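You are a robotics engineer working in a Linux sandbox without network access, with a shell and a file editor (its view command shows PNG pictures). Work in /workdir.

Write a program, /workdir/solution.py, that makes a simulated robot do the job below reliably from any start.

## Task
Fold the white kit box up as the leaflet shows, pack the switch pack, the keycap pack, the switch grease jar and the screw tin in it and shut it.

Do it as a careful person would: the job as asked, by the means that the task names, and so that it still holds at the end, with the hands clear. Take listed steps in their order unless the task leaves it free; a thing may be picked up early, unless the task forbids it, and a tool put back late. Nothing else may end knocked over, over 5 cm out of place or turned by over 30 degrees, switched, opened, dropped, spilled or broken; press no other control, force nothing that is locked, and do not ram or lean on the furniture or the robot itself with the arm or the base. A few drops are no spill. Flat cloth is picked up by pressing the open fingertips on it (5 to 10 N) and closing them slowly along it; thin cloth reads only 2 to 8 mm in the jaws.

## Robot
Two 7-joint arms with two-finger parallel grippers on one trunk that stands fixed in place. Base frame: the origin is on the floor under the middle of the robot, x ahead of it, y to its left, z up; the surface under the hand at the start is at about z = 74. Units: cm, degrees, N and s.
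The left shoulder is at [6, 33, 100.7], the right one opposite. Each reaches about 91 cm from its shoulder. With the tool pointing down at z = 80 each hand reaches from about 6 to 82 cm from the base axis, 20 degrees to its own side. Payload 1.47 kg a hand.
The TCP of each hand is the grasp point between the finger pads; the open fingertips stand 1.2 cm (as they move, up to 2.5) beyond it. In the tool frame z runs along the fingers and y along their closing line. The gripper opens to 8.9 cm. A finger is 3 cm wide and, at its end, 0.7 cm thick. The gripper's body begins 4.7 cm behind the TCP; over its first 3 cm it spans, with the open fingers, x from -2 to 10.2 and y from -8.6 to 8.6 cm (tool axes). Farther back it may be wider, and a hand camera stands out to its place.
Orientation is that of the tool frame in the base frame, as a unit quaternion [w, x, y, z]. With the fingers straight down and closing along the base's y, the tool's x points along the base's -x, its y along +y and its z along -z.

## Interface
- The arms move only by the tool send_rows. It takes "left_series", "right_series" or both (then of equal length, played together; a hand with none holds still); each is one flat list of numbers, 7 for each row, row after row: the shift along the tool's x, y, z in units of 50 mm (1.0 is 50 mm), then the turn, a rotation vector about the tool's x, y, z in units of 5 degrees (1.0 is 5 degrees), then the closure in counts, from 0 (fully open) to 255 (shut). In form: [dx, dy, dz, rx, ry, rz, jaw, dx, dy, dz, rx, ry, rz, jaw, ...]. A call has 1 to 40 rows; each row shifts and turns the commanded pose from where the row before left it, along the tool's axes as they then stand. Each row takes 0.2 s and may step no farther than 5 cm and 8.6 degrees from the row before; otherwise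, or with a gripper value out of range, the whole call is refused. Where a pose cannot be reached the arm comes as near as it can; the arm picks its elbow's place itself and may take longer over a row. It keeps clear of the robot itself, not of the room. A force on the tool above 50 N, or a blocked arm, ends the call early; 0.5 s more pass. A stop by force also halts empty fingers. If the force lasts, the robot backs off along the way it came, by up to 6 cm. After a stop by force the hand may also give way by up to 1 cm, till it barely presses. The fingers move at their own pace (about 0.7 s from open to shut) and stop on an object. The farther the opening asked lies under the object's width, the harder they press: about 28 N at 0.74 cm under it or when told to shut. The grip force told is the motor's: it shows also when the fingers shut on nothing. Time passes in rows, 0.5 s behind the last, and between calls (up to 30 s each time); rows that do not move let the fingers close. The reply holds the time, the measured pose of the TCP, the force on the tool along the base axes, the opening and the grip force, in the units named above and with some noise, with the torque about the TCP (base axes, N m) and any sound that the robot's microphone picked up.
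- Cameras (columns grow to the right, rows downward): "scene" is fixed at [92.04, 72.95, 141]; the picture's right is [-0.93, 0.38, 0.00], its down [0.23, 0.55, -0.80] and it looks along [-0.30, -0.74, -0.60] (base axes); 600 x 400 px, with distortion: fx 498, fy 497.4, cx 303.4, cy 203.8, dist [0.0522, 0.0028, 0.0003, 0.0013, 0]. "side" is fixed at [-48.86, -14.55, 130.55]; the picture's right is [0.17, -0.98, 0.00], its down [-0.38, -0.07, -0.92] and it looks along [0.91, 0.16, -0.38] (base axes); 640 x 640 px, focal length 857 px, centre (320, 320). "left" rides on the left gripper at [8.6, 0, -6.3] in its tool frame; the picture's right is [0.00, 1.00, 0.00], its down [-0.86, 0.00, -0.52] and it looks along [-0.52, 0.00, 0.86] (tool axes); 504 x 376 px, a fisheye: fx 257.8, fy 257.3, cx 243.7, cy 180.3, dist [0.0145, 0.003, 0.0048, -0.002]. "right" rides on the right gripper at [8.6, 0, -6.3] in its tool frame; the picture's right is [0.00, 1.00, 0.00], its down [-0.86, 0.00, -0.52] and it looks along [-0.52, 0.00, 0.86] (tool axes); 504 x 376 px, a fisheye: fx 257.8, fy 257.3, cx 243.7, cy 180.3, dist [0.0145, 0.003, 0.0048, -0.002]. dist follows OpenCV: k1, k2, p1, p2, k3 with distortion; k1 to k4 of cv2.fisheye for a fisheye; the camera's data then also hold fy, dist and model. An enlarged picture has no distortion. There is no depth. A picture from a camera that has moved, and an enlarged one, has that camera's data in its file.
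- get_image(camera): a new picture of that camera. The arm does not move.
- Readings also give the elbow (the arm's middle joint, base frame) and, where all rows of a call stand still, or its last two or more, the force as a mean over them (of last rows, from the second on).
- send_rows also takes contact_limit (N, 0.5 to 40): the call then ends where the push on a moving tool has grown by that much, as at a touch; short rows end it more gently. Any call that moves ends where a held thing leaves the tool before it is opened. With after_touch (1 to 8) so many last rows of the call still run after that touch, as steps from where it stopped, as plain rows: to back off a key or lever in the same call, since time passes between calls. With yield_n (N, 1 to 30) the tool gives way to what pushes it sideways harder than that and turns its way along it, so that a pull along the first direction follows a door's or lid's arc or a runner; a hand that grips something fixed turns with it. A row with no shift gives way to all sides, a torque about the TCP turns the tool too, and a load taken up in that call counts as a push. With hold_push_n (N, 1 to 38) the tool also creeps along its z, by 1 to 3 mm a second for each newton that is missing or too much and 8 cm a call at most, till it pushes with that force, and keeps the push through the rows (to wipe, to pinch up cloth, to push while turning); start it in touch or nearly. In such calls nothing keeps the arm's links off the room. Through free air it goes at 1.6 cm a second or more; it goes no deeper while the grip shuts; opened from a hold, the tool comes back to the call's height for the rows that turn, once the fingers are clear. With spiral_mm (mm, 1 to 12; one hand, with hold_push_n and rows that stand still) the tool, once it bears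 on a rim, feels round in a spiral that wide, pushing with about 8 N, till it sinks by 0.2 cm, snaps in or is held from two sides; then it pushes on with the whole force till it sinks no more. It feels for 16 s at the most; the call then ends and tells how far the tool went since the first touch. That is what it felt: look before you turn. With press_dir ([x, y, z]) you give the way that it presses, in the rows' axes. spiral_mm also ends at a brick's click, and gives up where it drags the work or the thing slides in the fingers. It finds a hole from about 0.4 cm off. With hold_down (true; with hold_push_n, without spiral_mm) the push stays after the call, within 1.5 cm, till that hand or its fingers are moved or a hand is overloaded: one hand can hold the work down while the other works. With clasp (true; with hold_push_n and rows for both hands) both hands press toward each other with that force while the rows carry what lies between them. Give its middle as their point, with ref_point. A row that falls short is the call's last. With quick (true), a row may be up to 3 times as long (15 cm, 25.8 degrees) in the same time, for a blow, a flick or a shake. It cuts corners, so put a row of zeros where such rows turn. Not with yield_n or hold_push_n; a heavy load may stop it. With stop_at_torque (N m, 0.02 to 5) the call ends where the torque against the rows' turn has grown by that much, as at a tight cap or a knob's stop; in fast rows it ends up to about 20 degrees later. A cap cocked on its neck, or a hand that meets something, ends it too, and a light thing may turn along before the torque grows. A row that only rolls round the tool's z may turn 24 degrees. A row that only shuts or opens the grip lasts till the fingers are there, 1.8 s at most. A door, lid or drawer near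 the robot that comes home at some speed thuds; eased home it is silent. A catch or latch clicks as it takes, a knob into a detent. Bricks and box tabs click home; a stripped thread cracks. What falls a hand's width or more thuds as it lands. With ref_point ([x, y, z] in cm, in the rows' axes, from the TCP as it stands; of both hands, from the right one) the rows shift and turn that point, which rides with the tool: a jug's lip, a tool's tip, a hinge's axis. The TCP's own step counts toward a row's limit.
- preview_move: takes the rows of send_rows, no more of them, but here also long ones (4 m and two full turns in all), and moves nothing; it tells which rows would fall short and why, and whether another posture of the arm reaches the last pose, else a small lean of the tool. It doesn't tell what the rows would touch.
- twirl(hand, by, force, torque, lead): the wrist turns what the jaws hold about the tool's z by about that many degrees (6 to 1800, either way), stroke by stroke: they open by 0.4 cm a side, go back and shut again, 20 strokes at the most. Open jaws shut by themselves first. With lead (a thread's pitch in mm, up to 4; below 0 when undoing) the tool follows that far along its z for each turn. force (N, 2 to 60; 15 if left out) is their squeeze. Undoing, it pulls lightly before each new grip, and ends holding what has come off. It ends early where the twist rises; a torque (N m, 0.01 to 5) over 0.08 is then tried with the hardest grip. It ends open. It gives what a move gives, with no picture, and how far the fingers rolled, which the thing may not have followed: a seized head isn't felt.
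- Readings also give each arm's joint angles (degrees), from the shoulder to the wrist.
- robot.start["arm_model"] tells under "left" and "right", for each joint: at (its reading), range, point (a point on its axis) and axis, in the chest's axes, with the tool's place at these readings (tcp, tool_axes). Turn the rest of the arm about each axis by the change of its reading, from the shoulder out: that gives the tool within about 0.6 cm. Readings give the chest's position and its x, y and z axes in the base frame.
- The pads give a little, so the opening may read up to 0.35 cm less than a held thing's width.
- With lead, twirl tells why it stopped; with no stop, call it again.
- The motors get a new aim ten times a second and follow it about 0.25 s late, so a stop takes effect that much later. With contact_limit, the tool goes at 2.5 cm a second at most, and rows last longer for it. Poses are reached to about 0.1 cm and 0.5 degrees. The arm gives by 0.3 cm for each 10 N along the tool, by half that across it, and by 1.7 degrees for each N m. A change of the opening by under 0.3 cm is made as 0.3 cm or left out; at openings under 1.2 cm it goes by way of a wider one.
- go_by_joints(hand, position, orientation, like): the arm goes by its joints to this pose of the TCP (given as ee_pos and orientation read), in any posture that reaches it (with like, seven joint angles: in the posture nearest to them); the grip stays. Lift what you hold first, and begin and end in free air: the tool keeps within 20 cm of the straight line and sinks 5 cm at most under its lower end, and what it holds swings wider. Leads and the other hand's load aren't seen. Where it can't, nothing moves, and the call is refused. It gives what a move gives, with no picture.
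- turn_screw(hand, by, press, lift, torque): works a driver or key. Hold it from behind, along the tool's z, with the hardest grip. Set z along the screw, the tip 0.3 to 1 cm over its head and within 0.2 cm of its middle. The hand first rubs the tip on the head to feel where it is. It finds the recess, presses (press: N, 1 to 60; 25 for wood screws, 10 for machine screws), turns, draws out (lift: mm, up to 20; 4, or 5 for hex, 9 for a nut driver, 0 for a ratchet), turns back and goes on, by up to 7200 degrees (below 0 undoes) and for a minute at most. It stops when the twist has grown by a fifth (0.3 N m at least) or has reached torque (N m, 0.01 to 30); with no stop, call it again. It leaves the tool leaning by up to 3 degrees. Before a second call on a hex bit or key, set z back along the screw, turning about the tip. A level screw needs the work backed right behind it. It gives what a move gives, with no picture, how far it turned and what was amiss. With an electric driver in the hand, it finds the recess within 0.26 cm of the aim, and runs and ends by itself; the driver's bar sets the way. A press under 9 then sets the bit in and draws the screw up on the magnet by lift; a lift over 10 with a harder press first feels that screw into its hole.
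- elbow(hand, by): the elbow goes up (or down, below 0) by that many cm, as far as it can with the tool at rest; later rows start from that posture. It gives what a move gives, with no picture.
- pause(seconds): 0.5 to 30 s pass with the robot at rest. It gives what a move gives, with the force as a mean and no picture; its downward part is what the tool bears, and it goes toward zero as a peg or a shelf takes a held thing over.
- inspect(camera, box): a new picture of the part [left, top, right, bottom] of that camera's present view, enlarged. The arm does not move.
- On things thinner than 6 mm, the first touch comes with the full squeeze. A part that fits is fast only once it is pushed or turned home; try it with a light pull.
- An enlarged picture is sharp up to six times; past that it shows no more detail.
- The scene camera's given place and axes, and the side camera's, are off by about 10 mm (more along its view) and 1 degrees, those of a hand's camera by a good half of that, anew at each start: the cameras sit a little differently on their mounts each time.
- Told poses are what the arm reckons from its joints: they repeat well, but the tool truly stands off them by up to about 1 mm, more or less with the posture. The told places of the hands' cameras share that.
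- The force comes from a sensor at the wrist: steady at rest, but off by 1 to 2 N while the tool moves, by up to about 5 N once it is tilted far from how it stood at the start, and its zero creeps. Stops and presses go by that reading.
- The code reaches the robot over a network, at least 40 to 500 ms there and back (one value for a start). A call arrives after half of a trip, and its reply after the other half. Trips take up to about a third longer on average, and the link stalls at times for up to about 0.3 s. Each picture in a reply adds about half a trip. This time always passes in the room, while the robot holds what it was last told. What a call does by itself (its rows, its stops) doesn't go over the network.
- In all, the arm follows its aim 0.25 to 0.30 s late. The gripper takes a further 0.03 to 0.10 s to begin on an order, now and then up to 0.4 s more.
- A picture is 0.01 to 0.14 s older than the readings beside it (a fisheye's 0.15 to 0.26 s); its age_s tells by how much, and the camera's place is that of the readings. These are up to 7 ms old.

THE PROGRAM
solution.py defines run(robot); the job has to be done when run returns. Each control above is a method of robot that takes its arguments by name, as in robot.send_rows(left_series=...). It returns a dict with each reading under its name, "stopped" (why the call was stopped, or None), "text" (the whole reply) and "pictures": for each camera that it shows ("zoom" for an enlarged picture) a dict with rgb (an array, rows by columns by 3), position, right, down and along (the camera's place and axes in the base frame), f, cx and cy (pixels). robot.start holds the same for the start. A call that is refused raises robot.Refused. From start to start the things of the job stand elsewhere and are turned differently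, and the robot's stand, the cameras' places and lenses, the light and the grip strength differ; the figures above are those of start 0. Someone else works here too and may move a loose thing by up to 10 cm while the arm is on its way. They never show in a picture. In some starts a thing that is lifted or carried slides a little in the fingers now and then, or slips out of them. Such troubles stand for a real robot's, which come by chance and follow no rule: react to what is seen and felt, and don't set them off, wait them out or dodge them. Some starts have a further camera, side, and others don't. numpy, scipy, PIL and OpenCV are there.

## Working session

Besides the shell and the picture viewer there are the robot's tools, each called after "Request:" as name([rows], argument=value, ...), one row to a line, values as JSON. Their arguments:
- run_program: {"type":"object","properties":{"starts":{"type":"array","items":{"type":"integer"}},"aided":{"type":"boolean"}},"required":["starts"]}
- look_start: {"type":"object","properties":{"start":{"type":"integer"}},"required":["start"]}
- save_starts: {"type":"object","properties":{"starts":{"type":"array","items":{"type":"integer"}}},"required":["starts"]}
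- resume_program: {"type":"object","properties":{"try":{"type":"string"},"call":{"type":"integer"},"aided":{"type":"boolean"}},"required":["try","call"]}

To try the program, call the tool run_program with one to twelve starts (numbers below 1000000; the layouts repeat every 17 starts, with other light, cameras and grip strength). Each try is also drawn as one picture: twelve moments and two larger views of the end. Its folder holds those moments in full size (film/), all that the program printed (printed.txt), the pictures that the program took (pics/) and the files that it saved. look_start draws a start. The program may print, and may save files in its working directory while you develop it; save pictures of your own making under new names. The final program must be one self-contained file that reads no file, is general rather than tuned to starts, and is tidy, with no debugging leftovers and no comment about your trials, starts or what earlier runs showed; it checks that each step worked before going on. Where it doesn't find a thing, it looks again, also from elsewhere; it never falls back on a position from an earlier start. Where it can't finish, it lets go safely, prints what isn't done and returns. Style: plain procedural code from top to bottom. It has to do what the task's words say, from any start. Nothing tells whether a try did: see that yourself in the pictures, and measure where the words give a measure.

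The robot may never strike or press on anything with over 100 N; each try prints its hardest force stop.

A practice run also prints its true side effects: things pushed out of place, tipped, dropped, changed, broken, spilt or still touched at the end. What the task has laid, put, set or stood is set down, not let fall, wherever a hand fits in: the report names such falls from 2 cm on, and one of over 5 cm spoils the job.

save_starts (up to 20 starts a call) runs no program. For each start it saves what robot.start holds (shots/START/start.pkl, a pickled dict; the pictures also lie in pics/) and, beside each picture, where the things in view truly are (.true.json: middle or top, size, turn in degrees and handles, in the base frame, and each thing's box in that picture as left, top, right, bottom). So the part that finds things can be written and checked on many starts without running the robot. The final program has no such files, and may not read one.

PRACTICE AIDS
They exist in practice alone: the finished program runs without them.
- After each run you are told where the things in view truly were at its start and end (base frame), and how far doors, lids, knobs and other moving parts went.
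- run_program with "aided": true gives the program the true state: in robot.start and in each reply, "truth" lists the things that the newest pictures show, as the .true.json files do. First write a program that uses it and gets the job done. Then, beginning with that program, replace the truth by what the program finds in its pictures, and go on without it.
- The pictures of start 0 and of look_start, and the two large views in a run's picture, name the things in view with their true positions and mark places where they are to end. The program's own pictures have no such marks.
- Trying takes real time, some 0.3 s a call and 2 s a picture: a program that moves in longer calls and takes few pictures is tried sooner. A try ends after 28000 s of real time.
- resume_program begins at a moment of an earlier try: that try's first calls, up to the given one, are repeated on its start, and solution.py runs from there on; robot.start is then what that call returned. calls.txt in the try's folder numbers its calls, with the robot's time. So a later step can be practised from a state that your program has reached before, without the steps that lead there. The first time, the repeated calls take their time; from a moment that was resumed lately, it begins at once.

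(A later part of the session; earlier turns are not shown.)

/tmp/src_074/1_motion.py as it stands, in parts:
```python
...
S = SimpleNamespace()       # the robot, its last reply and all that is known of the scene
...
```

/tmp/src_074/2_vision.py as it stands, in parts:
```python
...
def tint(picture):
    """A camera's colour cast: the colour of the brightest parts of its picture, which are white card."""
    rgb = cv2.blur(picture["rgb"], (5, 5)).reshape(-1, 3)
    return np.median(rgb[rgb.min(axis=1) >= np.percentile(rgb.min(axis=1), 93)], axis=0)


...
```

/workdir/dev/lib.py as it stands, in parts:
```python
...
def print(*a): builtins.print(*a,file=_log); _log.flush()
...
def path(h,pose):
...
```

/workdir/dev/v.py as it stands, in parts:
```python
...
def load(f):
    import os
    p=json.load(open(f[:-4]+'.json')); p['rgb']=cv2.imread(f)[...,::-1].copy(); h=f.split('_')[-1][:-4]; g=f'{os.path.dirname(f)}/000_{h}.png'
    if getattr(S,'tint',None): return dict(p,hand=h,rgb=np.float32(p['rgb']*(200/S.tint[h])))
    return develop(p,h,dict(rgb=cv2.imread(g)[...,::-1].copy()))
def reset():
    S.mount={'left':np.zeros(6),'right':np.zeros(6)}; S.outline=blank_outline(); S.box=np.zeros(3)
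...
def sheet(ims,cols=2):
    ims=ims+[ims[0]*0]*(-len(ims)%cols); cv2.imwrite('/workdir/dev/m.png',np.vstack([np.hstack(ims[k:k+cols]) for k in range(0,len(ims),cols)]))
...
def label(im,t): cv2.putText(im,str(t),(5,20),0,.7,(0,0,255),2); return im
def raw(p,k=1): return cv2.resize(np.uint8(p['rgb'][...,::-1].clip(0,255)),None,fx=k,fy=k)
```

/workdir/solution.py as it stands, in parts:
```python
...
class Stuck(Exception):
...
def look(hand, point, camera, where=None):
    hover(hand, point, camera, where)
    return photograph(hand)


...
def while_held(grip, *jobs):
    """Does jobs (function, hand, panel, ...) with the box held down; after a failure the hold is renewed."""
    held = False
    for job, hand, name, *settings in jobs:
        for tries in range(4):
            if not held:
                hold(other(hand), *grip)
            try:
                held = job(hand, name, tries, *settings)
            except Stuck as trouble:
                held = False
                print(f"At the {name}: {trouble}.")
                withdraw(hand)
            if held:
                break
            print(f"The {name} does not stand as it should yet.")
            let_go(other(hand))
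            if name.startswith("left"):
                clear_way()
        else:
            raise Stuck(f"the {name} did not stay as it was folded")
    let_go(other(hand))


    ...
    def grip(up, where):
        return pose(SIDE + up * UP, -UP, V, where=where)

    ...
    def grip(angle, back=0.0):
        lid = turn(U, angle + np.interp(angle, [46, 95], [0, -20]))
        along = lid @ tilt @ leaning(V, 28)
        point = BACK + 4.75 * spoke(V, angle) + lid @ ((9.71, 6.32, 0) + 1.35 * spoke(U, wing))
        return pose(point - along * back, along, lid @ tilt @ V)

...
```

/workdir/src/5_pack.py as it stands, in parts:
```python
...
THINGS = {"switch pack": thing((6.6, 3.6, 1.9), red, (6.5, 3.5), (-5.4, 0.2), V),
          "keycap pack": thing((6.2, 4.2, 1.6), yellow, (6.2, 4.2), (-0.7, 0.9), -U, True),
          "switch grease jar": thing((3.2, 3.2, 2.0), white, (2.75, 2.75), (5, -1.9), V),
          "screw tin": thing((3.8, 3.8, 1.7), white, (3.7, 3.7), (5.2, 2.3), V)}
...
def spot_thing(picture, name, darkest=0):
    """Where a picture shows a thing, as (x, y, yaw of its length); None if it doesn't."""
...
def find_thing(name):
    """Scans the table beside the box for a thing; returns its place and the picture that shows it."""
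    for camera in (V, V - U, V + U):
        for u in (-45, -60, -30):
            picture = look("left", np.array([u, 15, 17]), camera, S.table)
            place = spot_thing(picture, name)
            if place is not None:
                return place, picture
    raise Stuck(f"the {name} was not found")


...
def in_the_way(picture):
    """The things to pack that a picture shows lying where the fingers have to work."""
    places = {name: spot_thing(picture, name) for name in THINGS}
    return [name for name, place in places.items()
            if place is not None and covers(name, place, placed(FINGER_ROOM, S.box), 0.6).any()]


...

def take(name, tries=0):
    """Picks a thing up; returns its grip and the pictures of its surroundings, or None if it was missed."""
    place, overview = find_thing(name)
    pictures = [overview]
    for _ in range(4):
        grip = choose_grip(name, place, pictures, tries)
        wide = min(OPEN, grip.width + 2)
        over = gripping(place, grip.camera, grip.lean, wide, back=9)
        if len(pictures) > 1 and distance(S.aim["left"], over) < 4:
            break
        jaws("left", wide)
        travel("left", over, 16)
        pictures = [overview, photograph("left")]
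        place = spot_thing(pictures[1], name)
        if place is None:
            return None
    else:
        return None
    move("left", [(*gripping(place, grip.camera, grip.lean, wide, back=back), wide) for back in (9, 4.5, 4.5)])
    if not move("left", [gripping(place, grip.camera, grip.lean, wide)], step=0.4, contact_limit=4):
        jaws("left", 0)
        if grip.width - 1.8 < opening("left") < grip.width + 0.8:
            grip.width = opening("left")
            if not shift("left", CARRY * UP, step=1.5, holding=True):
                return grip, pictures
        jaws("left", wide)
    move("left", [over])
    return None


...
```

View /workdir/dev/m.png

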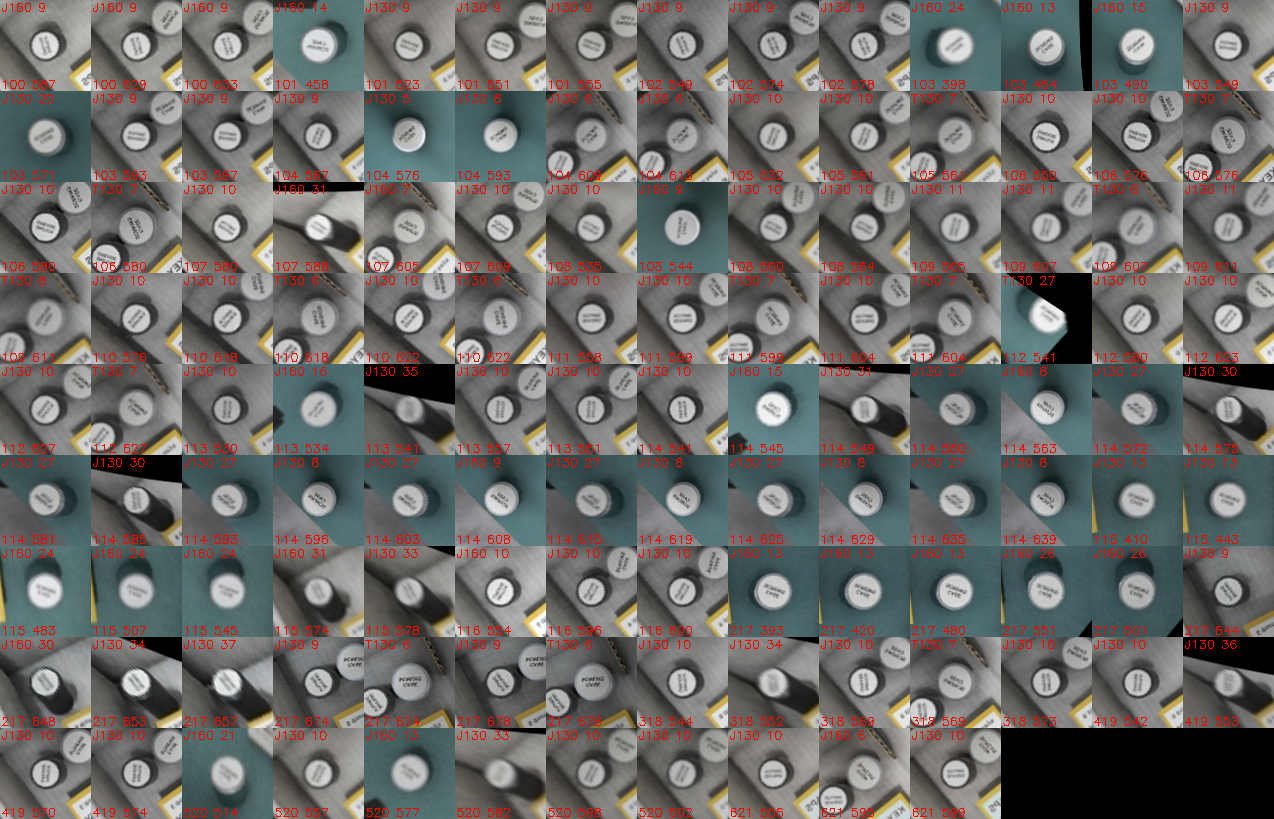

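```bash
cd /workdir; cp /tmp/src_074/* src/; cat > /tmp/a.py <<'E'
exec(open('/workdir/dev/v.py').read())
import os
d='/workdir/runs/074_start217/pics/'
S.tint={h:tint(dict(rgb=cv2.imread(d+f'000_{h}.png')[...,::-1].copy())) for h in ('left','right')}
reset(); on_table=lambda p,m: True
for f in sorted(glob.glob(d+'*t.png')):
    n=int(os.path.basename(f)[:3])
    if 330<n<470:
        p=load(f); p['position']=np.array(p['position'])
        print(os.path.basename(f)[:-4],p['position'].round(0),{k[:8]:np.round(s[:2],1).tolist() for k in THINGS if (s:=spot_thing(p,k)) is not None})
E
python /tmp/a.py
```

```text
331_right [ 46. -51. 100.] {}
333_left [ 39.   7. 100.] {'keycap p': [46.0, 6.0], 'screw ti': [52.6, 5.6]}
339_left [ 39.   7. 100.] {'keycap p': [46.0, 6.0], 'screw ti': [52.6, 5.6]}
343_left [55. -6. 92.] {}
352_left [54. -5. 95.] {}
358_right [ 46. -51. 100.] {}
360_left [ 39.   7. 100.] {'keycap p': [46.0, 6.0], 'screw ti': [52.6, 5.6]}
366_right [ 46. -51. 100.] {}
370_right [ 43. -45.  92.] {}
385_right [ 45. -42.  95.] {}
389_right [ 46. -51. 100.] {}
393_left [ 39.   7. 100.] {'keycap p': [46.0, 6.0], 'screw ti': [52.6, 5.5]}
399_right [ 46. -51. 100.] {}
403_right [66. -2. 92.] {'screw ti': [53.3, 5.2]}
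413_left [ 50.   2. 100.] {}
415_right [ 46. -51. 100.] {}
420_left [ 39.   7. 100.] {'keycap p': [46.1, 6.0], 'screw ti': [52.6, 5.6]}
426_right [ 46. -51. 100.] {}
430_right [66. -2. 92.] {'screw ti': [53.2, 5.2]}
441_left [ 50.   2. 100.] {}
443_right [ 46. -51. 100.] {}
446_left [ 39.   7. 100.] {'keycap p': [46.0, 6.0], 'screw ti': [52.6, 5.6]}
452_right [ 46. -51. 100.] {}
456_right [66. -2. 92.] {'screw ti': [53.3, 5.2]}
```

```bash
cd /workdir; cat > /tmp/a.py <<'E'
exec(open('/workdir/dev/v.py').read())
d='/workdir/runs/074_start217/pics/'
S.tint={h:tint(dict(rgb=cv2.imread(d+f'000_{h}.png')[...,::-1].copy())) for h in ('left','right')}
sheet([label(raw(load(d+n+'.png'),.9),n) for n in ('403_right','413_left','420_left')],3)
E
python /tmp/a.py
```

```text
(no output)
```

View /workdir/dev/m.png

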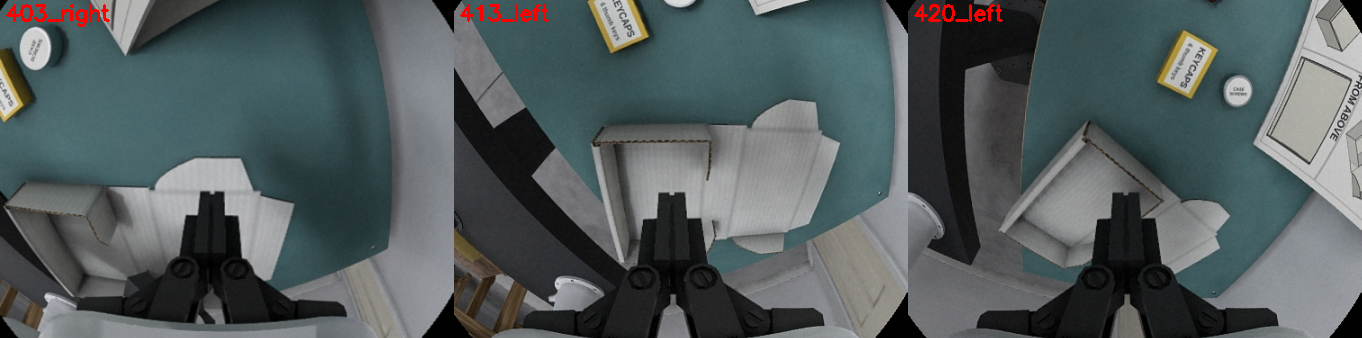

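```bash
cd /workdir; python - <<'E'
def sub(f,a,b):
    s=open(f).read(); assert s.count(a)==1,(f,a); open(f,'w').write(s.replace(a,b))
f='src/5_pack.py'
sub(f,'''    for camera in (V, V - U, V + U):
        for u in (-45, -60, -30):
            picture = look("left", np.array([u, 15, 17]), camera, S.table)
''','''    for v, camera in ((15, V), (7, -U), (15, V - U), (15, V + U)):
        for u in (-45, -60, -30):
            picture = look("left", np.array([u, v, 17]), camera, S.table)
''')
sub(f,'''def take(name, tries=0):''','''def take(name, tries):''')
sub(f,'''        place = spot_thing(pictures[1], name)
        if place is None:
            return None
''','''        closer = spot_thing(pictures[1], name)
        if closer is None:
            if not tries:
                return None
            grip.direct = False     # known from afar only, it is first taken to a spot where it shows better
            break
        place = closer
''')
sub(f,'''    for _ in range(4):
        names = in_the_way(look("left", np.array([-12, 2, 17]), -U))
        if not names:
            break
        taken = take(names[0])
''','''    for tries in range(4):
        names = in_the_way(look("left", np.array([-12, 2, 17]), -U))
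        if not names:
            break
        taken = take(names[0], tries)
''')
E
cat dev/build.sh; cat /tmp/d.py; cat dev/lg.sh dev/sum.sh; dev/build.sh /tmp/d.py; tail -30 solution.py
```

```text
#!/bin/bash
# usage: build.sh [extra.py]  -> solution.py with tracing
cd /workdir; cat src/[0-9]_*.py $1 dev/trace.py > solution.py; python3 -c "import ast;ast.parse(open('solution.py').read())"; python3 -m pyflakes solution.py 2>/dev/null | head

_sp=spot_thing
def spot_thing(p,n):
    f=_sp(p,n); t=_T.get(n,{})
    f is not None and say('spot',_N['calls'],n,None if f is None else f,'' if f is None or not t else f"e {f[:2]-t['centre'][:2]} yaw {(f[2]-t['yaw']+90)%180-90:.0f}",t.get('centre'),t.get('tilt'))
    return f
_cg=choose_grip
def choose_grip(*a):
    g=_cg(*a); say('grip',g); return g
STEPS=['set_out','fold_sides','fold_ears','fold_front','press_left_ear','fold_wings_and_flap','fold_back_wall','pack_things','shut_lid']
TRACE=dict(hold=0,crease=0,prise=2,overbend=2,fold_ear=2,roll_front_wall=2,lock_front_wall=2,raise_lid=2,bring_box=0,calibrate_left=0,discover_box=0,swing_lid_shut=2,unfold_arm=0,take=1,stow=1,set_down=1,pack=0,free_spot=0,is_shut=0)
#!/bin/bash
# lg.sh run from to
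awk -v a="$2" -v b="$3" '/^=== STEP/{k=$3} k>=a && k<=b' /workdir/runs/$1/log.txt | grep -v "search_box\|^{ \|^  { \|\^\^\|~~" | cut -c1-${4:-170}
#!/bin/bash
cd /workdir; for r in runs/$1*; do python3 - $r <<'P'
import re,sys
r=sys.argv[1]; L=open(r+'/log.txt').read(); out=[]
ab=lambda n:''.join(w[0] for w in n.split())
for l in L.splitlines():
    l=l.strip(); g=lambda k:(re.search(r'\b'+k+r'[=~](-?\d+)',l) or [0,'?'])[1]
    if m:=re.match(r'\} (crease|fold_ear|raise_lid) \w+ (.*?) (\d).*-> (?:np.)?(True|False)',l):
        k={'right wing':'rlw','left wing':'llw','flap':'lf'}.get(m[2],ab(m[2])); out.append(f"{k}{g(k)}"+('' if m[4]=='True' else '!F'))
    elif m:=re.match(r'\} (prise|roll_front_wall|lock_front_wall|is_shut|set_down).*-> (?:np.)?(True|False)',l):
        if m[2]=='False': out.append(m[1][:5]+'!F')
        elif m[1][:4] in('roll','lock'): out.append(f"{m[1][:4]}({g('fw')},{g('wt')},{g('iw')})")
        elif m[1]=='is_shut': out.append(f"shut({g('bw')},{g('l')},{g('lf')})")
    elif l.startswith('} take'): out.append('t')
    elif l.startswith('} pack'): out.append('P')
    elif l.startswith('} hold'): out.append('h')
    elif l.startswith('>>') and 'click' not in l: out.append('['+re.sub(r'\(the readings.*','',l[3:])[:90]+']')
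    elif 'Stuck' in l or 'Error' in l: out.append(l[-80:])
print(r[5:],' '.join(out),'|',open(r+'/printed.txt').read().strip()[:300])
P
done
        if verbose is not None: say('{',tag,'call',_N['calls'],'t',S.reply['time_s'])
        _D[0]+=1
        try: r=f(*a,**k)
        finally: _D[0]-=1; _V=v
        if name=='fit_box': say('fit',_N['calls'],r.round().astype(int).tolist(),S.box,_boxerr())
        elif name=='fold_angle': say('angle',_N['calls'],r,'|',_angles())
        elif name=='bear_down': say('bear',a[0],'tip',tip(a[0]),'F',force(a[0]),'q',S.reply[a[0]+'_joint angles'])
        else: say('}',tag,'->',r if isinstance(r,(bool,np.bool_,str)) or isinstance(r,np.ndarray) and r.size<9 else '','call',_N['calls'],'t',S.reply['time_s'],_angles() if verbose is not None else '')
        return r
    globals()[name]=g
for _n in ('fit_box','fold_angle','bear_down','work_place','search_box'): _trace(_n)
for _n,_v in TRACE.items(): _trace(_n,_v)
def run(robot):
    import base64
    r=_Robot(robot); first=0
    try:
        if robot.start['time_s']>0:
            STATE,code=STATES[min(STATES,key=lambda t:abs(t-robot.start['time_s']))]
            d=_pickle.loads(base64.b64decode(STATE))
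            if code: STEPS[d['step']:]=code.split('|')
            first=d.pop('step'); _T.update(d.pop('truth')); vars(S).update(d); S.robot,S.reply=r,robot.start; _N['calls']=S.__dict__.pop('calls')
        else: wake(r)
        for k,name in list(enumerate(STEPS))[first:]:
            if k>first:
                S.reply=r.pause(seconds=.5)
                _pickle.dump(dict({a:b for a,b in vars(S).items() if a not in('robot','reply')},step=k,truth=_T,calls=_N['calls']),open(f'state{k}.pkl','wb'))
            say('=== STEP',k,name,'call',_N['calls'],'t',S.reply['time_s'])
            exec(name+'()' if name.isidentifier() else name,globals())
    except Exception: say(_tb.format_exc()[-700:])
    say('END',_N,'t',S.reply['time_s'],'real',round(_time.time()-_t0),_angles())
```

Request:
run_program(starts=[114,217,112,419], aided=true)

```text
start 114: the program ran to its end; ended at 988 s after 544 calls; force stops 0; side effects: none; picture: runs/075_start114/film.png
truly, at the start (base frame, cm): white kit box middle [45.2, -9.0, 74.1], turned -112.0 degrees; switch pack middle [75.8, 23.5, 74.9], turned 83.0 degrees; white kit box inside top [45.3, -9.1, 74.3], turned -112.0 degrees; keycap pack middle [70.3, 5.0, 74.8], turned 160.0 degrees; switch grease jar middle [66.5, 11.8, 75.0], turned -86.0 degrees; screw tin middle [58.0, 10.2, 74.8], turned -146.0 degrees; white kit box right side middle [40.4, -20.7, 74.1], turned to 0.0 degrees (shut 90.0, open 0.0); white kit box back wall middle [53.1, -12.2, 74.1], turned to -0.0 degrees (shut 90.0, open 0.0); white kit box front wall middle [37.2, -5.8, 74.1], turned to -0.0 degrees (shut 90.0, open 0.0); white kit box right back ear middle [48.3, -23.8, 74.1], turned to 0.0 degrees (shut 90.0, open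 0.0); white kit box right front ear middle [32.3, -17.4, 74.1], turned to -0.0 degrees (shut 90.0, open 0.0); white kit box wall top middle [34.7, -4.8, 74.1], turned to -0.0 degrees (shut 90.0, open 0.0); white kit box inner wall middle [32.2, -3.8, 74.1], turned to -0.0 degrees (shut 90.0, open 0.0); white kit box lid middle [60.6, -15.3, 74.1], turned to -0.0 degrees (shut 90.0, open 0.0); white kit box right lid wing middle [56.5, -26.0, 74.1], turned to 0.0 degrees (shut 90.0, open 0.0); white kit box left side middle [49.9, 2.6, 74.1], turned to 0.0 degrees (shut 90.0, open 0.0)
truly, at the end (base frame, cm): white kit box middle [39.6, -7.0, 74.1], turned -133.0 degrees; switch pack middle [43.3, -3.2, 75.2], turned 137.0 degrees; white kit box inside top [39.7, -7.1, 74.3], turned -133.0 degrees; keycap pack middle [40.8, -7.1, 75.1], turned -43.0 degrees; switch grease jar middle [34.8, -9.6, 75.3], turned -98.0 degrees; screw tin middle [37.8, -12.6, 75.1], turned -158.0 degrees; white kit box lid middle [40.1, -7.5, 79.0], turned to 91.9 degrees (shut 90.0, open 0.0); white kit box wall top middle [35.3, -3.1, 79.0], turned to 81.4 degrees (shut 90.0, open 0.0); white kit box back wall middle [44.2, -11.3, 76.6], turned to 87.3 degrees (shut 90.0, open 0.0); white kit box lid flap middle [35.9, -3.6, 77.1], turned to 87.6 degrees (shut 90.0, open 0.0); white kit box inner wall middle [35.6, -3.3, 76.7], turned to 97.6 degrees (shut 90.0, open 0.0); white kit box front wall middle [35.0, -2.8, 76.6], turned to 89.5 degrees (shut 90.0, open 0.0); white kit box left lid wing middle [46.5, -0.2, 77.3], turned to 89.1 degrees (shut 90.0, open 0.0); white kit box left back ear middle [48.9, -5.5, 76.6], turned to 89.4 degrees (shut 90.0, open 0.0); white kit box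 right back ear middle [38.8, -16.5, 76.6], turned to 89.4 degrees (shut 90.0, open 0.0); white kit box right lid wing middle [33.3, -14.5, 77.3], turned to 87.7 degrees (shut 90.0, open 0.0)
truly, parts that move: white kit box right side turns from 90 (shut) to 0 (open) degrees: 0 at the start, 0 to 138.9 on the way, 89.5 at the end; white kit box back wall turns from 90 (shut) to 0 (open) degrees: -0 at the start, -0.6 to 87.3 on the way, 87.3 at the end; white kit box front wall turns from 90 (shut) to 0 (open) degrees: -0 at the start, -0 to 89.9 on the way, 89.5 at the end; white kit box right back ear turns from 90 (shut) to 0 (open) degrees: 0 at the start, -9.2 to 171.2 on the way, 89.4 at the end; white kit box right front ear turns from 90 (shut) to 0 (open) degrees: -0 at the start, -9.2 to 129.3 on the way, 89.6 at the end; white kit box wall top turns from 90 (shut) to 0 (open) degrees: -0 at the start, -0.5 to 97.8 on the way, 81.4 at the end; white kit box inner wall turns from 90 (shut) to 0 (open) degrees: -0 at the start, -0.6 to 108.9 on the way, 97.6 at the end; white kit box lid turns from 90 (shut) to 0 (open) degrees: -0 at the start, -0.1 to 92.9 on the way, 91.9 at the end

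start 217: the program ran to its end; ended at 851 s after 441 calls; force stops 0; side effects: none; picture: runs/075_start217/film.png
truly, at the start (base frame, cm): white kit box middle [43.1, -17.9, 74.1], turned -80.0 degrees; switch pack middle [36.7, 7.1, 74.9], turned 129.0 degrees; white kit box inside top [43.3, -17.9, 74.3], turned -80.0 degrees; keycap pack middle [46.4, 5.8, 74.8], turned -97.0 degrees; switch grease jar middle [53.8, 22.8, 75.0], turned 82.0 degrees; screw tin middle [53.0, 5.3, 74.8], turned 20.0 degrees; kit box leaflet middle [68.5, 20.9, 87.3], turned -89.0 degrees; white kit box back wall middle [51.5, -16.3, 74.1], turned to -0.0 degrees (shut 90.0, open 0.0); white kit box left side middle [40.8, -5.5, 74.1], turned to 0.0 degrees (shut 90.0, open 0.0); white kit box front wall middle [34.6, -19.5, 74.1], turned to -0.0 degrees (shut 90.0, open 0.0); white kit box left back ear middle [49.2, -4.0, 74.1], turned to 0.0 degrees (shut 90.0, open 0.0); white kit box wall top middle [32.0, -19.9, 74.1], turned to -0.0 degrees (shut 90.0, open 0.0); white kit box left front ear middle [32.2, -7.1, 74.1], turned to -0.0 degrees (shut 90.0, open 0.0); white kit box right side middle [45.4, -30.3, 74.1], turned to 0.0 degrees (shut 90.0, open 0.0); white kit box inner wall middle [29.3, -20.4, 74.1], turned to -0.0 degrees (shut 90.0, open 0.0); white kit box lid middle [59.4, -14.9, 74.1], turned to -0.0 degrees (shut 90.0, open 0.0)
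truly, at the end (base frame, cm): white kit box middle [38.7, -15.4, 74.2], turned -118.0 degrees; switch pack middle [46.3, 17.2, 74.9], turned 69.0 degrees; white kit box inside top [38.9, -15.5, 74.3], turned -118.0 degrees; keycap pack middle [46.4, 5.8, 74.8], turned -97.0 degrees; switch grease jar middle [53.8, 22.8, 75.0], turned 82.0 degrees; screw tin middle [53.0, 5.3, 74.8], turned 20.0 degrees; white kit box left side middle [43.5, -6.4, 76.6], turned to 89.1 degrees (shut 90.0, open 0.0); white kit box left back ear middle [47.4, -11.6, 76.6], turned to 89.1 degrees (shut 90.0, open 0.0); white kit box left front ear middle [37.0, -6.3, 76.6], turned to 89.6 degrees (shut 90.0, open 0.0); white kit box wall top middle [33.6, -12.7, 79.0], turned to 81.8 degrees (shut 90.0, open 0.0); white kit box right lid wing middle [49.1, -32.0, 75.9], turned to 86.0 degrees (shut 90.0, open 0.0); white kit box inner wall middle [33.9, -12.9, 76.7], turned to 97.3 degrees (shut 90.0, open 0.0); white kit box front wall middle [33.3, -12.6, 76.6], turned to 89.5 degrees (shut 90.0, open 0.0); white kit box back wall middle [46.3, -19.4, 74.2], turned to -0.1 degrees (shut 90.0, open 0.0); white kit box right back ear middle [41.2, -25.5, 76.6], turned to 66.8 degrees (shut 90.0, open 0.0); white kit box left lid wing middle [59.0, -13.2, 74.2], turned to 0.3 degrees (shut 90.0, open 0.0)
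truly, parts that move: white kit box back wall turns from 90 (shut) to 0 (open) degrees: -0 at the start, -0.3 to 0.6 on the way, -0.1 at the end; white kit box left side turns from 90 (shut) to 0 (open) degrees: 0 at the start, 0 to 139.1 on the way, 89.1 at the end; white kit box front wall turns from 90 (shut) to 0 (open) degrees: -0 at the start, -0 to 92 on the way, 89.5 at the end; white kit box left back ear turns from 90 (shut) to 0 (open) degrees: 0 at the start, -9.4 to 168.9 on the way, 89.1 at the end; white kit box wall top turns from 90 (shut) to 0 (open) degrees: -0 at the start, -0 to 98.4 on the way, 81.8 at the end; white kit box left front ear turns from 90 (shut) to 0 (open) degrees: -0 at the start, -9.5 to 128.2 on the way, 89.6 at the end; white kit box right side turns from 90 (shut) to 0 (open) degrees: 0 at the start, 0 to 138.3 on the way, 88.9 at the end; white kit box inner wall turns from 90 (shut) to 0 (open) degrees: -0 at the start, -0 to 109.2 on the way, 97.3 at the end
At the left side: something lies in the fingers' way.
The left side does not stand as it should yet.
At the left wing: something lies in the fingers' way.
The left wing does not stand as it should yet.
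At the left wing: something lies in the fingers' way.
The left wing does not stand as it should yet.
At the left wing: something lies in the fingers' way.
The left wing does not stand as it should yet.
At the left wing: something lies in the fingers' way.
The left wing does not stand as it should yet.

start 112: the program ran to its end; ended at 1164 s after 568 calls; force stops 0; side effects: none; picture: runs/075_start112/film.png
truly, at the start (base frame, cm): white kit box middle [51.4, -8.5, 74.1], turned -124.0 degrees; switch pack middle [84.7, 17.5, 74.9], turned 153.0 degrees; white kit box inside top [51.6, -8.6, 74.3], turned -124.0 degrees; keycap pack middle [70.6, 19.6, 74.8], turned -62.0 degrees; switch grease jar middle [69.2, 8.7, 75.0], turned -55.0 degrees; screw tin middle [73.4, 1.8, 74.8], turned 36.0 degrees; white kit box right side middle [44.5, -19.0, 74.1], turned to 0.0 degrees (shut 90.0, open 0.0); white kit box right front ear middle [37.2, -14.1, 74.1], turned to -0.0 degrees (shut 90.0, open 0.0); white kit box front wall middle [44.3, -3.8, 74.1], turned to -0.0 degrees (shut 90.0, open 0.0); white kit box right back ear middle [51.6, -23.7, 74.1], turned to 0.0 degrees (shut 90.0, open 0.0); white kit box wall top middle [42.0, -2.3, 74.1], turned to -0.0 degrees (shut 90.0, open 0.0); white kit box inner wall middle [39.7, -0.8, 74.1], turned to -0.0 degrees (shut 90.0, open 0.0); white kit box back wall middle [58.6, -13.3, 74.1], turned to -0.0 degrees (shut 90.0, open 0.0); white kit box left front ear middle [51.1, 6.8, 74.1], turned to -0.0 degrees (shut 90.0, open 0.0); white kit box right lid wing middle [59.2, -27.4, 74.1], turned to 0.0 degrees (shut 90.0, open 0.0); white kit box lid middle [65.3, -17.7, 74.1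], turned to -0.0 degrees (shut 90.0, open 0.0)
truly, at the end (base frame, cm): white kit box middle [46.3, -8.6, 74.1], turned -129.0 degrees; switch pack middle [49.8, -4.7, 75.2], turned 141.0 degrees; white kit box inside top [46.4, -8.7, 74.3], turned -129.0 degrees; keycap pack middle [47.4, -8.6, 75.1], turned -39.0 degrees; switch grease jar middle [41.8, -11.4, 75.3], turned -60.0 degrees; screw tin middle [44.8, -14.3, 75.1], turned 29.0 degrees; white kit box lid middle [46.8, -9.1, 79.0], turned to 92.2 degrees (shut 90.0, open 0.0); white kit box wall top middle [41.7, -4.9, 79.0], turned to 81.1 degrees (shut 90.0, open 0.0); white kit box lid flap middle [42.4, -5.4, 77.1], turned to 87.4 degrees (shut 90.0, open 0.0); white kit box inner wall middle [42.0, -5.2, 76.7], turned to 97.9 degrees (shut 90.0, open 0.0); white kit box front wall middle [41.5, -4.7, 76.6], turned to 89.5 degrees (shut 90.0, open 0.0); white kit box back wall middle [51.1, -12.6, 76.6], turned to 87.3 degrees (shut 90.0, open 0.0); white kit box right lid wing middle [40.4, -16.5, 77.2], turned to 87.7 degrees (shut 90.0, open 0.0); white kit box left lid wing middle [52.7, -1.4, 77.2], turned to 90.5 degrees (shut 90.0, open 0.0); white kit box right front ear middle [37.2, -10.5, 76.6], turned to 89.6 degrees (shut 90.0, open 0.0); white kit box left front ear middle [46.3, 0.7, 76.6], turned to 89.6 degrees (shut 90.0, open 0.0)
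truly, parts that move: white kit box right side turns from 90 (shut) to 0 (open) degrees: 0 at the start, 0 to 138.1 on the way, 89.5 at the end; white kit box right front ear turns from 90 (shut) to 0 (open) degrees: -0 at the start, -7.4 to 129.4 on the way, 89.6 at the end; white kit box front wall turns from 90 (shut) to 0 (open) degrees: -0 at the start, -0.1 to 93.6 on the way, 89.5 at the end; white kit box right back ear turns from 90 (shut) to 0 (open) degrees: 0 at the start, -7.4 to 171.8 on the way, 91.2 at the end; white kit box wall top turns from 90 (shut) to 0 (open) degrees: -0 at the start, -0.2 to 98.3 on the way, 81.1 at the end; white kit box inner wall turns from 90 (shut) to 0 (open) degrees: -0 at the start, -0 to 108.4 on the way, 97.9 at the end; white kit box back wall turns from 90 (shut) to 0 (open) degrees: -0 at the start, -0.4 to 87.3 on the way, 87.3 at the end; white kit box left front ear turns from 90 (shut) to 0 (open) degrees: -0 at the start, -7.5 to 128.2 on the way, 89.6 at the end

start 419: the program ran to its end; ended at 986 s after 533 calls; force stops 0; side effects: none; picture: runs/075_start419/film.png
truly, at the start (base frame, cm): white kit box middle [52.7, -7.2, 74.1], turned -139.0 degrees; switch pack middle [65.8, 9.1, 74.9], turned -143.0 degrees; white kit box inside top [52.8, -7.3, 74.3], turned -139.0 degrees; keycap pack middle [67.2, 19.9, 74.8], turned -39.0 degrees; switch grease jar middle [60.6, 12.9, 75.0], turned -80.0 degrees; screw tin middle [54.8, 16.1, 74.8], turned -49.0 degrees; white kit box right side middle [43.2, -15.4, 74.1], turned to 0.0 degrees (shut 90.0, open 0.0); white kit box right front ear middle [37.5, -8.8, 74.1], turned to -0.0 degrees (shut 90.0, open 0.0);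 white kit box front wall middle [47.1, -0.7, 74.1], turned to -0.0 degrees (shut 90.0, open 0.0); white kit box wall top middle [45.3, 1.4, 74.1], turned to -0.0 degrees (shut 90.0, open 0.0); white kit box inner wall middle [43.6, 3.4, 74.1], turned to -0.0 degrees (shut 90.0, open 0.0); white kit box right back ear middle [48.8, -21.9, 74.1], turned to 0.0 degrees (shut 90.0, open 0.0); white kit box back wall middle [58.3, -13.7, 74.1], turned to -0.0 degrees (shut 90.0, open 0.0); white kit box left side middle [62.2, 1.0, 74.1], turned to 0.0 degrees (shut 90.0, open 0.0); white kit box left front ear middle [56.5, 7.6, 74.1], turned to -0.0 degrees (shut 90.0, open 0.0); white kit box right lid wing middle [55.1, -27.5, 74.1], turned to 0.0 degrees (shut 90.0, open 0.0)
truly, at the end (base frame, cm): white kit box middle [37.0, -5.3, 74.1], turned -126.0 degrees; switch pack middle [40.4, -1.2, 75.2], turned 144.0 degrees; white kit box inside top [37.2, -5.4, 74.3], turned -126.0 degrees; keycap pack middle [38.3, -5.4, 75.1], turned -36.0 degrees; switch grease jar middle [32.5, -8.3, 75.3], turned -87.0 degrees; screw tin middle [36.0, -11.1, 75.1], turned -58.0 degrees; white kit box lid middle [37.6, -5.7, 79.1], turned to 91.2 degrees (shut 90.0, open 0.0); white kit box wall top middle [32.3, -1.9, 79.0], turned to 81.8 degrees (shut 90.0, open 0.0); white kit box lid flap middle [33.0, -2.4, 77.3], turned to 88.2 degrees (shut 90.0, open 0.0); white kit box inner wall middle [32.6, -2.1, 76.7], turned to 97.2 degrees (shut 90.0, open 0.0); white kit box front wall middle [32.0, -1.7, 76.6], turned to 89.4 degrees (shut 90.0, open 0.0); white kit box back wall middle [42.1, -9.0, 76.6], turned to 87.2 degrees (shut 90.0, open 0.0); white kit box right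 lid wing middle [31.6, -13.4, 77.3], turned to 87.7 degrees (shut 90.0, open 0.0); white kit box left lid wing middle [43.1, 2.3, 77.3], turned to 91.2 degrees (shut 90.0, open 0.0); white kit box right front ear middle [28.1, -7.7, 76.6], turned to 89.6 degrees (shut 90.0, open 0.0); white kit box left front ear middle [36.6, 4.0, 76.6], turned to 89.6 degrees (shut 90.0, open 0.0)
truly, parts that move: white kit box right side turns from 90 (shut) to 0 (open) degrees: 0 at the start, 0 to 138.4 on the way, 89.5 at the end; white kit box right front ear turns from 90 (shut) to 0 (open) degrees: -0 at the start, -8.1 to 128.9 on the way, 89.6 at the end; white kit box front wall turns from 90 (shut) to 0 (open) degrees: -0 at the start, -0 to 89.9 on the way, 89.4 at the end; white kit box wall top turns from 90 (shut) to 0 (open) degrees: -0 at the start, -0.2 to 97.9 on the way, 81.8 at the end; white kit box inner wall turns from 90 (shut) to 0 (open) degrees: -0 at the start, -0.7 to 109.3 on the way, 97.2 at the end; white kit box right back ear turns from 90 (shut) to 0 (open) degrees: 0 at the start, -8.1 to 171.6 on the way, 89.4 at the end; white kit box back wall turns from 90 (shut) to 0 (open) degrees: -0 at the start, -0.1 to 87.2 on the way, 87.2 at the end; white kit box left side turns from 90 (shut) to 0 (open) degrees: 0 at the start, 0 to 139.1 on the way, 89.5 at the end
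```

```bash
cd /workdir; cp /tmp/final.py solution.py; dev/sum.sh 075
```

```text
075_start112 h rs81 h ls82 h lfe67 lbe67 h rfe68 rbe67 h roll(89,97,62) lock(90,81,99) h lbe90 h rlw84 h llw91 h lf76 h rbe91 bw33 t t P t P t P t t P h shut(87,92,87) | 
075_start114 h rs82 h ls81 h lfe66 lbe68 h rfe67 rbe67 h roll(89,96,63) lock(90,81,99) h lbe90 h rlw86 h llw91 h lf76 h rbe90 bw32 t t P t P t P t P h [533 ['stopped in row 6 (right hand): the held thing left the tool; the commanded pose is n] shut(87,92,88) | 
075_start217 h rs81 h t h ls82 h lfe67 lbe66 h rfe68 rbe67 h roll(89,96,63) lock(90,82,99) h lbe89 h rlw86 h h h h raise Stuck(f"the {name} did not stay as it was folded") <run_path>.Stuck: the left wing did not stay as it was folded | At the left side: something lies in the fingers' way.
The left side does not stand as it should yet.
At the left wing: something lies in the fingers' way.
The left wing does not stand as it should yet.
At the left wing: something lies in the fingers' way.
The left wing does not stand as it should ye
075_start419 h rs82 h ls82 h lfe68 lbe66 h rfe67 rbe67 h [221 ['stopped in row 3 (left hand): the held thing left the tool; the commanded pose is no] roll(89,94,67) lock(90,81,99) h lbe89 h rlw84 h llw92 h lf74 h rbe90 bw33 t P t P t P t P h shut(87,91,88) | 
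```

```bash
cd /workdir; dev/lg.sh 075_start217 5 5 260 | grep -n -A14 "crease right left wing 0" | head -40; echo; dev/lg.sh 075_start114 7 7 170 | grep "screw tin" | tail
```

```text
    spot 494 screw tin [ 57.97  10.19 180.  ] e [-0.03 -0.01] yaw -34 [58.0, 10.2, 74.8] 0
    spot 498 screw tin [ 57.99  10.24 180.  ] e [-0.01  0.04] yaw -34 [58.0, 10.2, 74.8] 0
  } take screw tin 0 ->  call 502 t 907.7 bw=32 fw~90 iw~98 lbe=90 lfe=90 llw=90 ls=89 lf=76 rbe=90 rfe~90 rlw=86 rs~89 wt=81
  } stow screw tin ->  call 509 t 919.5 bw=32 fw=90 iw=98 lbe=90 lfe~90 llw~90 ls~89 lf~76 rbe=90 rfe=90 rlw=86 rs=89 wt=81
} pack screw tin ->  call 515 t 924.1 bw~32 fw=90 iw=98 lbe=90 lfe=90 llw~90 ls=89 lf~76 rbe=90 rfe=90 rlw=86 rs=89 wt=81
```

```bash
cd /workdir; dev/lg.sh 075_start217 5 5 220 | tail -32 | head -22; sed -n 1,45p dev/trace.py | cut -c1-220
```

```text
    . 385 r 3 tip [-15.66  17.73   3.18] F [-0.03 -0.58  0.4 ] w 0.0 fw~90 iw~97 lbe=89 lfe~90 ls=89 rbe=67 rfe=90 rlw=86 rs=89 wt~82
    . 386 r 5 tip [-15.57  17.7    1.46] F [ 0.27 -0.31  0.3 ] w 0.0 fw~90 iw~97 lbe=89 lfe~90 ls=89 rbe=67 rfe=90 rlw=86 rs=89 wt~82
  fit 399 [[37, 29], [54, 51]] [  38.75  -15.55 -117.62] err(-0.07,0.02,-0.4)
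  bear left tip [ 4.96 17.52  0.4 ] F [ 0.21  3.05 21.8 ] q [62.0, 55.4, -10.9, 81.1, -36.3, 14.1, 154.0]
  fit 405 [[33, 29]] [  38.71  -15.51 -117.58] err(-0.05,0.07,-0.4)
} hold left 30 ->  call 405 t 772.2 fw~90 iw~97 lbe=89 lfe~90 ls=89 rbe=67 rfe=90 rlw=86 rs=89 wt~82
    . 406 r 32 tip [-15.57  17.61   8.93] F [-0.04 -0.13  0.  ] w 0.0 fw~90 iw~97 lbe=89 lfe~90 ls=89 rbe=67 rfe=90 rlw=86 rs=89 wt~82
    . 407 r 1 tip [-15.63  17.62   8.87] F [ 0.09 -0.18  0.2 ] w 0.0 fw~90 iw~97 lbe=89 lfe~90 ls=89 rbe=67 rfe=90 rlw=86 rs=89 wt~82
    . 408 r 1 tip [-15.63  17.62   8.87] F [ 0.   -0.22  0.2 ] w 0.0 fw~90 iw~97 lbe=89 lfe~90 ls=89 rbe=67 rfe=90 rlw=86 rs=89 wt~82
    spot 409 screw tin [52.9   5.15  0.  ] e [-0.1  -0.15] yaw -20 [53.0, 5.3, 74.8] 0
    . 410 r 3 tip [-15.58  17.72   3.11] F [-0.18 -0.09  0.1 ] w 0.0 fw~90 iw~97 lbe=89 lfe~90 ls=89 rbe=67 rfe=90 rlw=86 rs=89 wt~82
    . 411 r 5 tip [-15.57  17.79   1.2 ] F [ 0.27 -0.31  0.3 ] w 0.0 fw~90 iw~97 lbe=89 lfe~90 ls=89 rbe=67 rfe=90 rlw=86 rs=89 wt~82
  fit 422 [[34, 29], [49, 47]] [  38.75  -15.52 -117.63] err(-0.04,0.03,-0.4)
  bear left tip [ 4.92 17.46  0.44] F [ 0.59  4.26 20.7 ] q [61.2, 55.2, -10.1, 81.4, -39.2, 13.7, 155.9]
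  fit 428 [[29, 31]] [  38.74  -15.45 -117.6 ] err(0.06,-0.02,-0.4)
} hold left 30 ->  call 428 t 820.2 fw~90 iw~97 lbe=89 lfe~90 ls=89 rbe=67 rfe=90 rlw=86 rs=89 wt~82
    . 429 r 32 tip [-15.57  17.62   8.92] F [-0.04 -0.13 -0.1 ] w 0.0 fw~90 iw~97 lbe=89 lfe~90 ls=89 rbe=67 rfe=90 rlw=86 rs=89 wt~82
    . 430 r 1 tip [-15.57  17.61   8.9 ] F [ 0.09 -0.18  0.  ] w 0.0 fw~90 iw~97 lbe=89 lfe~90 ls=89 rbe=67 rfe=90 rlw=86 rs=89 wt~82
    spot 431 screw tin [ 52.97   5.15 180.  ] e [-0.03 -0.15] yaw -20 [53.0, 5.3, 74.8] 0
    . 432 r 3 tip [-15.61  17.7    3.02] F [0.  0.  0.1] w 0.0 fw~90 iw~97 lbe=89 lfe~90 ls=89 rbe=67 rfe=90 rlw=86 rs=89 wt~82
    . 433 r 5 tip [-15.6   17.73   1.55] F [ 0.17  0.32 -0.1 ] w 0.0 fw~90 iw~97 lbe=89 lfe~90 ls=89 rbe=67 rfe=90 rlw=86 rs=89 wt~82
Traceback (most recent call last):


# ---- dev tracing
import time as _time, traceback as _tb, json as _json, pickle as _pickle
_log=open('log.txt','w'); _T={}; _D=[0]; _t0=_time.time(); _N=dict(calls=0,pics=0)
np.set_printoptions(precision=2,suppress=True,linewidth=200)
def say(*a): print('  '*_D[0]+' '.join(str(x) for x in a),file=_log); _log.flush()
def _short(n): return ''.join(w[0] for w in n[14:].split())
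def _angles(): return ' '.join(f"{_short(n)}{'=' if t.get('seen',0)>=_N['calls']-1 else '~'}{t['now']:.0f}" for n,t in sorted(_T.items()) if 'now' in t and abs(t['now'])>.5)
def _boxerr():
    b=_T.get('white kit box')
    if not b: return ''
    d=local([*b['centre'][:2],74],S.box); return f"err({d[0]:.2f},{d[1]:.2f},{(b['yaw']-S.box[2]+180)%360-180:.1f})"
def _strip():
    g=lambda n,k: np.round(local(np.ravel(_T['white kit box'+n][k])[:3],S.box)[1:],1).tolist()
    try: return f" | box{g('','centre')} t{_T['white kit box']['tilt']} wt{g(' wall top','pivot')} iw{g(' inner wall','pivot')} h{g(' inner wall','handles')}"
    except KeyError: return ''
class _Robot:
    def __init__(s,r): s.r=r; s.start=r.start; s.Refused=r.Refused; s.note(r.start)
    def note(s,r):
        for t in r.get('truth') or []: _T[t['name']]=dict(t,seen=_N['calls'])
    def __getattr__(s,n):
        def f(**k):
            r=getattr(s.r,n)(**k); s.note(r); _N['calls']+=1
            if n=='get_image':
                _N['pics']+=1; _pickle.dump(dict(box=S.box,mount=S.mount,truth=dict(_T),outline=getattr(S,'outline',None),angle=getattr(S,'angle',None),tint=S.tint),open(f"p{_N['calls']:03d}.pkl",'wb'))
            ex=[l for l in r['text'].split('\n') if l and not l.startswith(('time_s','left_','right_','chest','left joints','right joints','stops so far')) and 'as much as was asked' not in l and 'hardest press of' not i
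            if ex: say('>>',_N['calls'],[e[:260] for e in ex])
            if n=='send_rows' and _V:
                h='left' if 'left_series' in k else 'right'; S.reply=r
                say('.',_N['calls'],h[0],len(k[h+'_series'])//7,'tip',tip(h),'F',force(h),'w',opening(h),_angles() if _V==2 else np.round(r[h+'_joint angles']).astype(int).tolist() if _V==3 else _angles()+_strip() if _V=
            return r
        return f
_V=0
def _trace(name,verbose=None):
    f=globals()[name]
    def g(*a,**k):
        global _V
        v=_V
        if verbose is not None: _V=verbose
        tag=name+' '+' '.join(str(x) for x in a if isinstance(x,(str,int)))
        if verbose is not None: say('{',tag,'call',_N['calls'],'t',S.reply['time_s'])
        _D[0]+=1
        try: r=f(*a,**k)
        finally: _D[0]-=1; _V=v
```

```bash
cd /workdir; cat > solution.py <<'E'
def run(robot):
    r = robot.send_rows(right_series=[0,0,0.06,0,0,0,255]*7, contact_limit=4)
    print(r["text"][:700])
    robot.get_image(camera="scene"); robot.get_image(camera="right")
    try: robot.get_image(camera="side")
    except Exception as e: print(e)
E
```

```text
(no output)
```

Request:
resume_program(try="075_start217", call=386, aided=true)

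```text
start 217: the program ran to its end; ended at 737 s after 4 calls; force stops 0; side effects: parts box lid is still touched; pb leaflet is still touched; picture: runs/076_start217/film.png
truly, at the start (base frame, cm): white kit box middle [43.1, -17.9, 74.1], turned -80.0 degrees; switch pack middle [36.7, 7.1, 74.9], turned 129.0 degrees; white kit box inside top [43.3, -17.9, 74.3], turned -80.0 degrees; keycap pack middle [46.4, 5.8, 74.8], turned -97.0 degrees; switch grease jar middle [53.8, 22.8, 75.0], turned 82.0 degrees; screw tin middle [53.0, 5.3, 74.8], turned 20.0 degrees; kit box leaflet middle [68.5, 20.9, 87.3], turned -89.0 degrees; white kit box back wall middle [51.5, -16.3, 74.1], turned to -0.0 degrees (shut 90.0, open 0.0); white kit box left side middle [40.8, -5.5, 74.1], turned to 0.0 degrees (shut 90.0, open 0.0); white kit box front wall middle [34.6, -19.5, 74.1], turned to -0.0 degrees (shut 90.0, open 0.0); white kit box left back ear middle [49.2, -4.0, 74.1], turned to 0.0 degrees (shut 90.0, open 0.0); white kit box wall top middle [32.0, -19.9, 74.1], turned to -0.0 degrees (shut 90.0, open 0.0); white kit box left front ear middle [32.2, -7.1, 74.1], turned to -0.0 degrees (shut 90.0, open 0.0); white kit box right side middle [45.4, -30.3, 74.1], turned to 0.0 degrees (shut 90.0, open 0.0); white kit box inner wall middle [29.3, -20.4, 74.1], turned to -0.0 degrees (shut 90.0, open 0.0); white kit box lid middle [59.4, -14.9, 74.1], turned to -0.0 degrees (shut 90.0, open 0.0)
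truly, at the end (base frame, cm): white kit box middle [38.8, -15.5, 74.2], turned -118.0 degrees; switch pack middle [46.3, 17.2, 74.9], turned 69.0 degrees; white kit box inside top [38.9, -15.5, 74.3], turned -118.0 degrees; keycap pack middle [46.4, 5.8, 74.8], turned -97.0 degrees; switch grease jar middle [53.8, 22.8, 75.0], turned 82.0 degrees; screw tin middle [53.0, 5.3, 74.8], turned 20.0 degrees; white kit box right lid wing middle [49.1, -32.0, 75.9], turned to 86.1 degrees (shut 90.0, open 0.0); white kit box left lid wing middle [59.0, -13.2, 74.2], turned to 0.3 degrees (shut 90.0, open 0.0); white kit box lid middle [53.5, -23.2, 74.1], turned to 0.1 degrees (shut 90.0, open 0.0); white kit box back wall middle [46.3, -19.5, 74.1], turned to -0.1 degrees (shut 90.0, open 0.0); white kit box right back ear middle [41.3, -25.5, 76.6], turned to 66.8 degrees (shut 90.0, open 0.0); white kit box lid flap middle [60.2, -26.7, 74.1], turned to 0.2 degrees (shut 90.0, open 0.0); white kit box left back ear middle [47.4, -11.6, 76.6], turned to 89.1 degrees (shut 90.0, open 0.0); white kit box right side middle [34.0, -24.5, 76.6], turned to 89.1 degrees (shut 90.0, open 0.0); white kit box left side middle [43.5, -6.5, 76.6], turned to 89.2 degrees (shut 90.0, open 0.0); white kit box right front ear middle [30.2, -19.2, 76.6], turned to 89.6 degrees (shut 90.0, open 0.0)
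truly, parts that move: white kit box back wall turns from 90 (shut) to 0 (open) degrees: -0 at the start, -0.3 to 0.6 on the way, -0.1 at the end; white kit box left side turns from 90 (shut) to 0 (open) degrees: 0 at the start, 0 to 139.1 on the way, 89.2 at the end; white kit box front wall turns from 90 (shut) to 0 (open) degrees: -0 at the start, -0 to 92 on the way, 89.5 at the end; white kit box left back ear turns from 90 (shut) to 0 (open) degrees: 0 at the start, -9.4 to 168.9 on the way, 89.1 at the end; white kit box wall top turns from 90 (shut) to 0 (open) degrees: -0 at the start, -0 to 98.4 on the way, 81.7 at the end; white kit box left front ear turns from 90 (shut) to 0 (open) degrees: -0 at the start, -9.5 to 128.2 on the way, 89.6 at the end; white kit box right side turns from 90 (shut) to 0 (open) degrees: 0 at the start, 0 to 138.3 on the way, 89.1 at the end; white kit box inner wall turns from 90 (shut) to 0 (open) degrees: -0 at the start, -0 to 109.2 on the way, 97.3 at the end
time_s: 735.9
left_ee_pos: [50.59, -27.38, 76.37]
left_orientation: [0.28, 0.809, 0.492, 0.157]
left_ft_force: [3.1, -1.6, 27.5]
left_still pressing with: 27.9
left_torque: [-0.15, -0.16, -0.07]
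left_grip_width: 0.0
left_gripper_force: 20.5
left_joint angles: [63.7, 55.5, -13.2, 82.0, -34.5, 12.2, 153.8]
left_elbow: [19.1, 9.3, 113.09]
right_ee_pos: [61.68, -9.96, 77.56]
right_orientation: [-0.002, 0.854, 0.519, 0.001]
right_ft_force: [-0.6, -0.5, 0.5]
right_torque: [0.09, -0.09, 0.03]
right_grip_width: 0.0
right_gripper_force: 22.6
right_joint angles: [10.6, 39.9, 14.2, 94.3, -12.1, 47.2, -32.8]
right_elbow: [28.09, -27.51, 119.91]
right joints allow a turn about the tool's z of: [240.0, -1
```

```bash
cd /workdir; cp /tmp/final.py solution.py; ls -d runs/076*; ls runs/076*/pics | tail -8
```

```text
runs/076_start217
437_scene.json
437_scene.png
438_right.json
438_right.png
439_side.json
439_side.png
```

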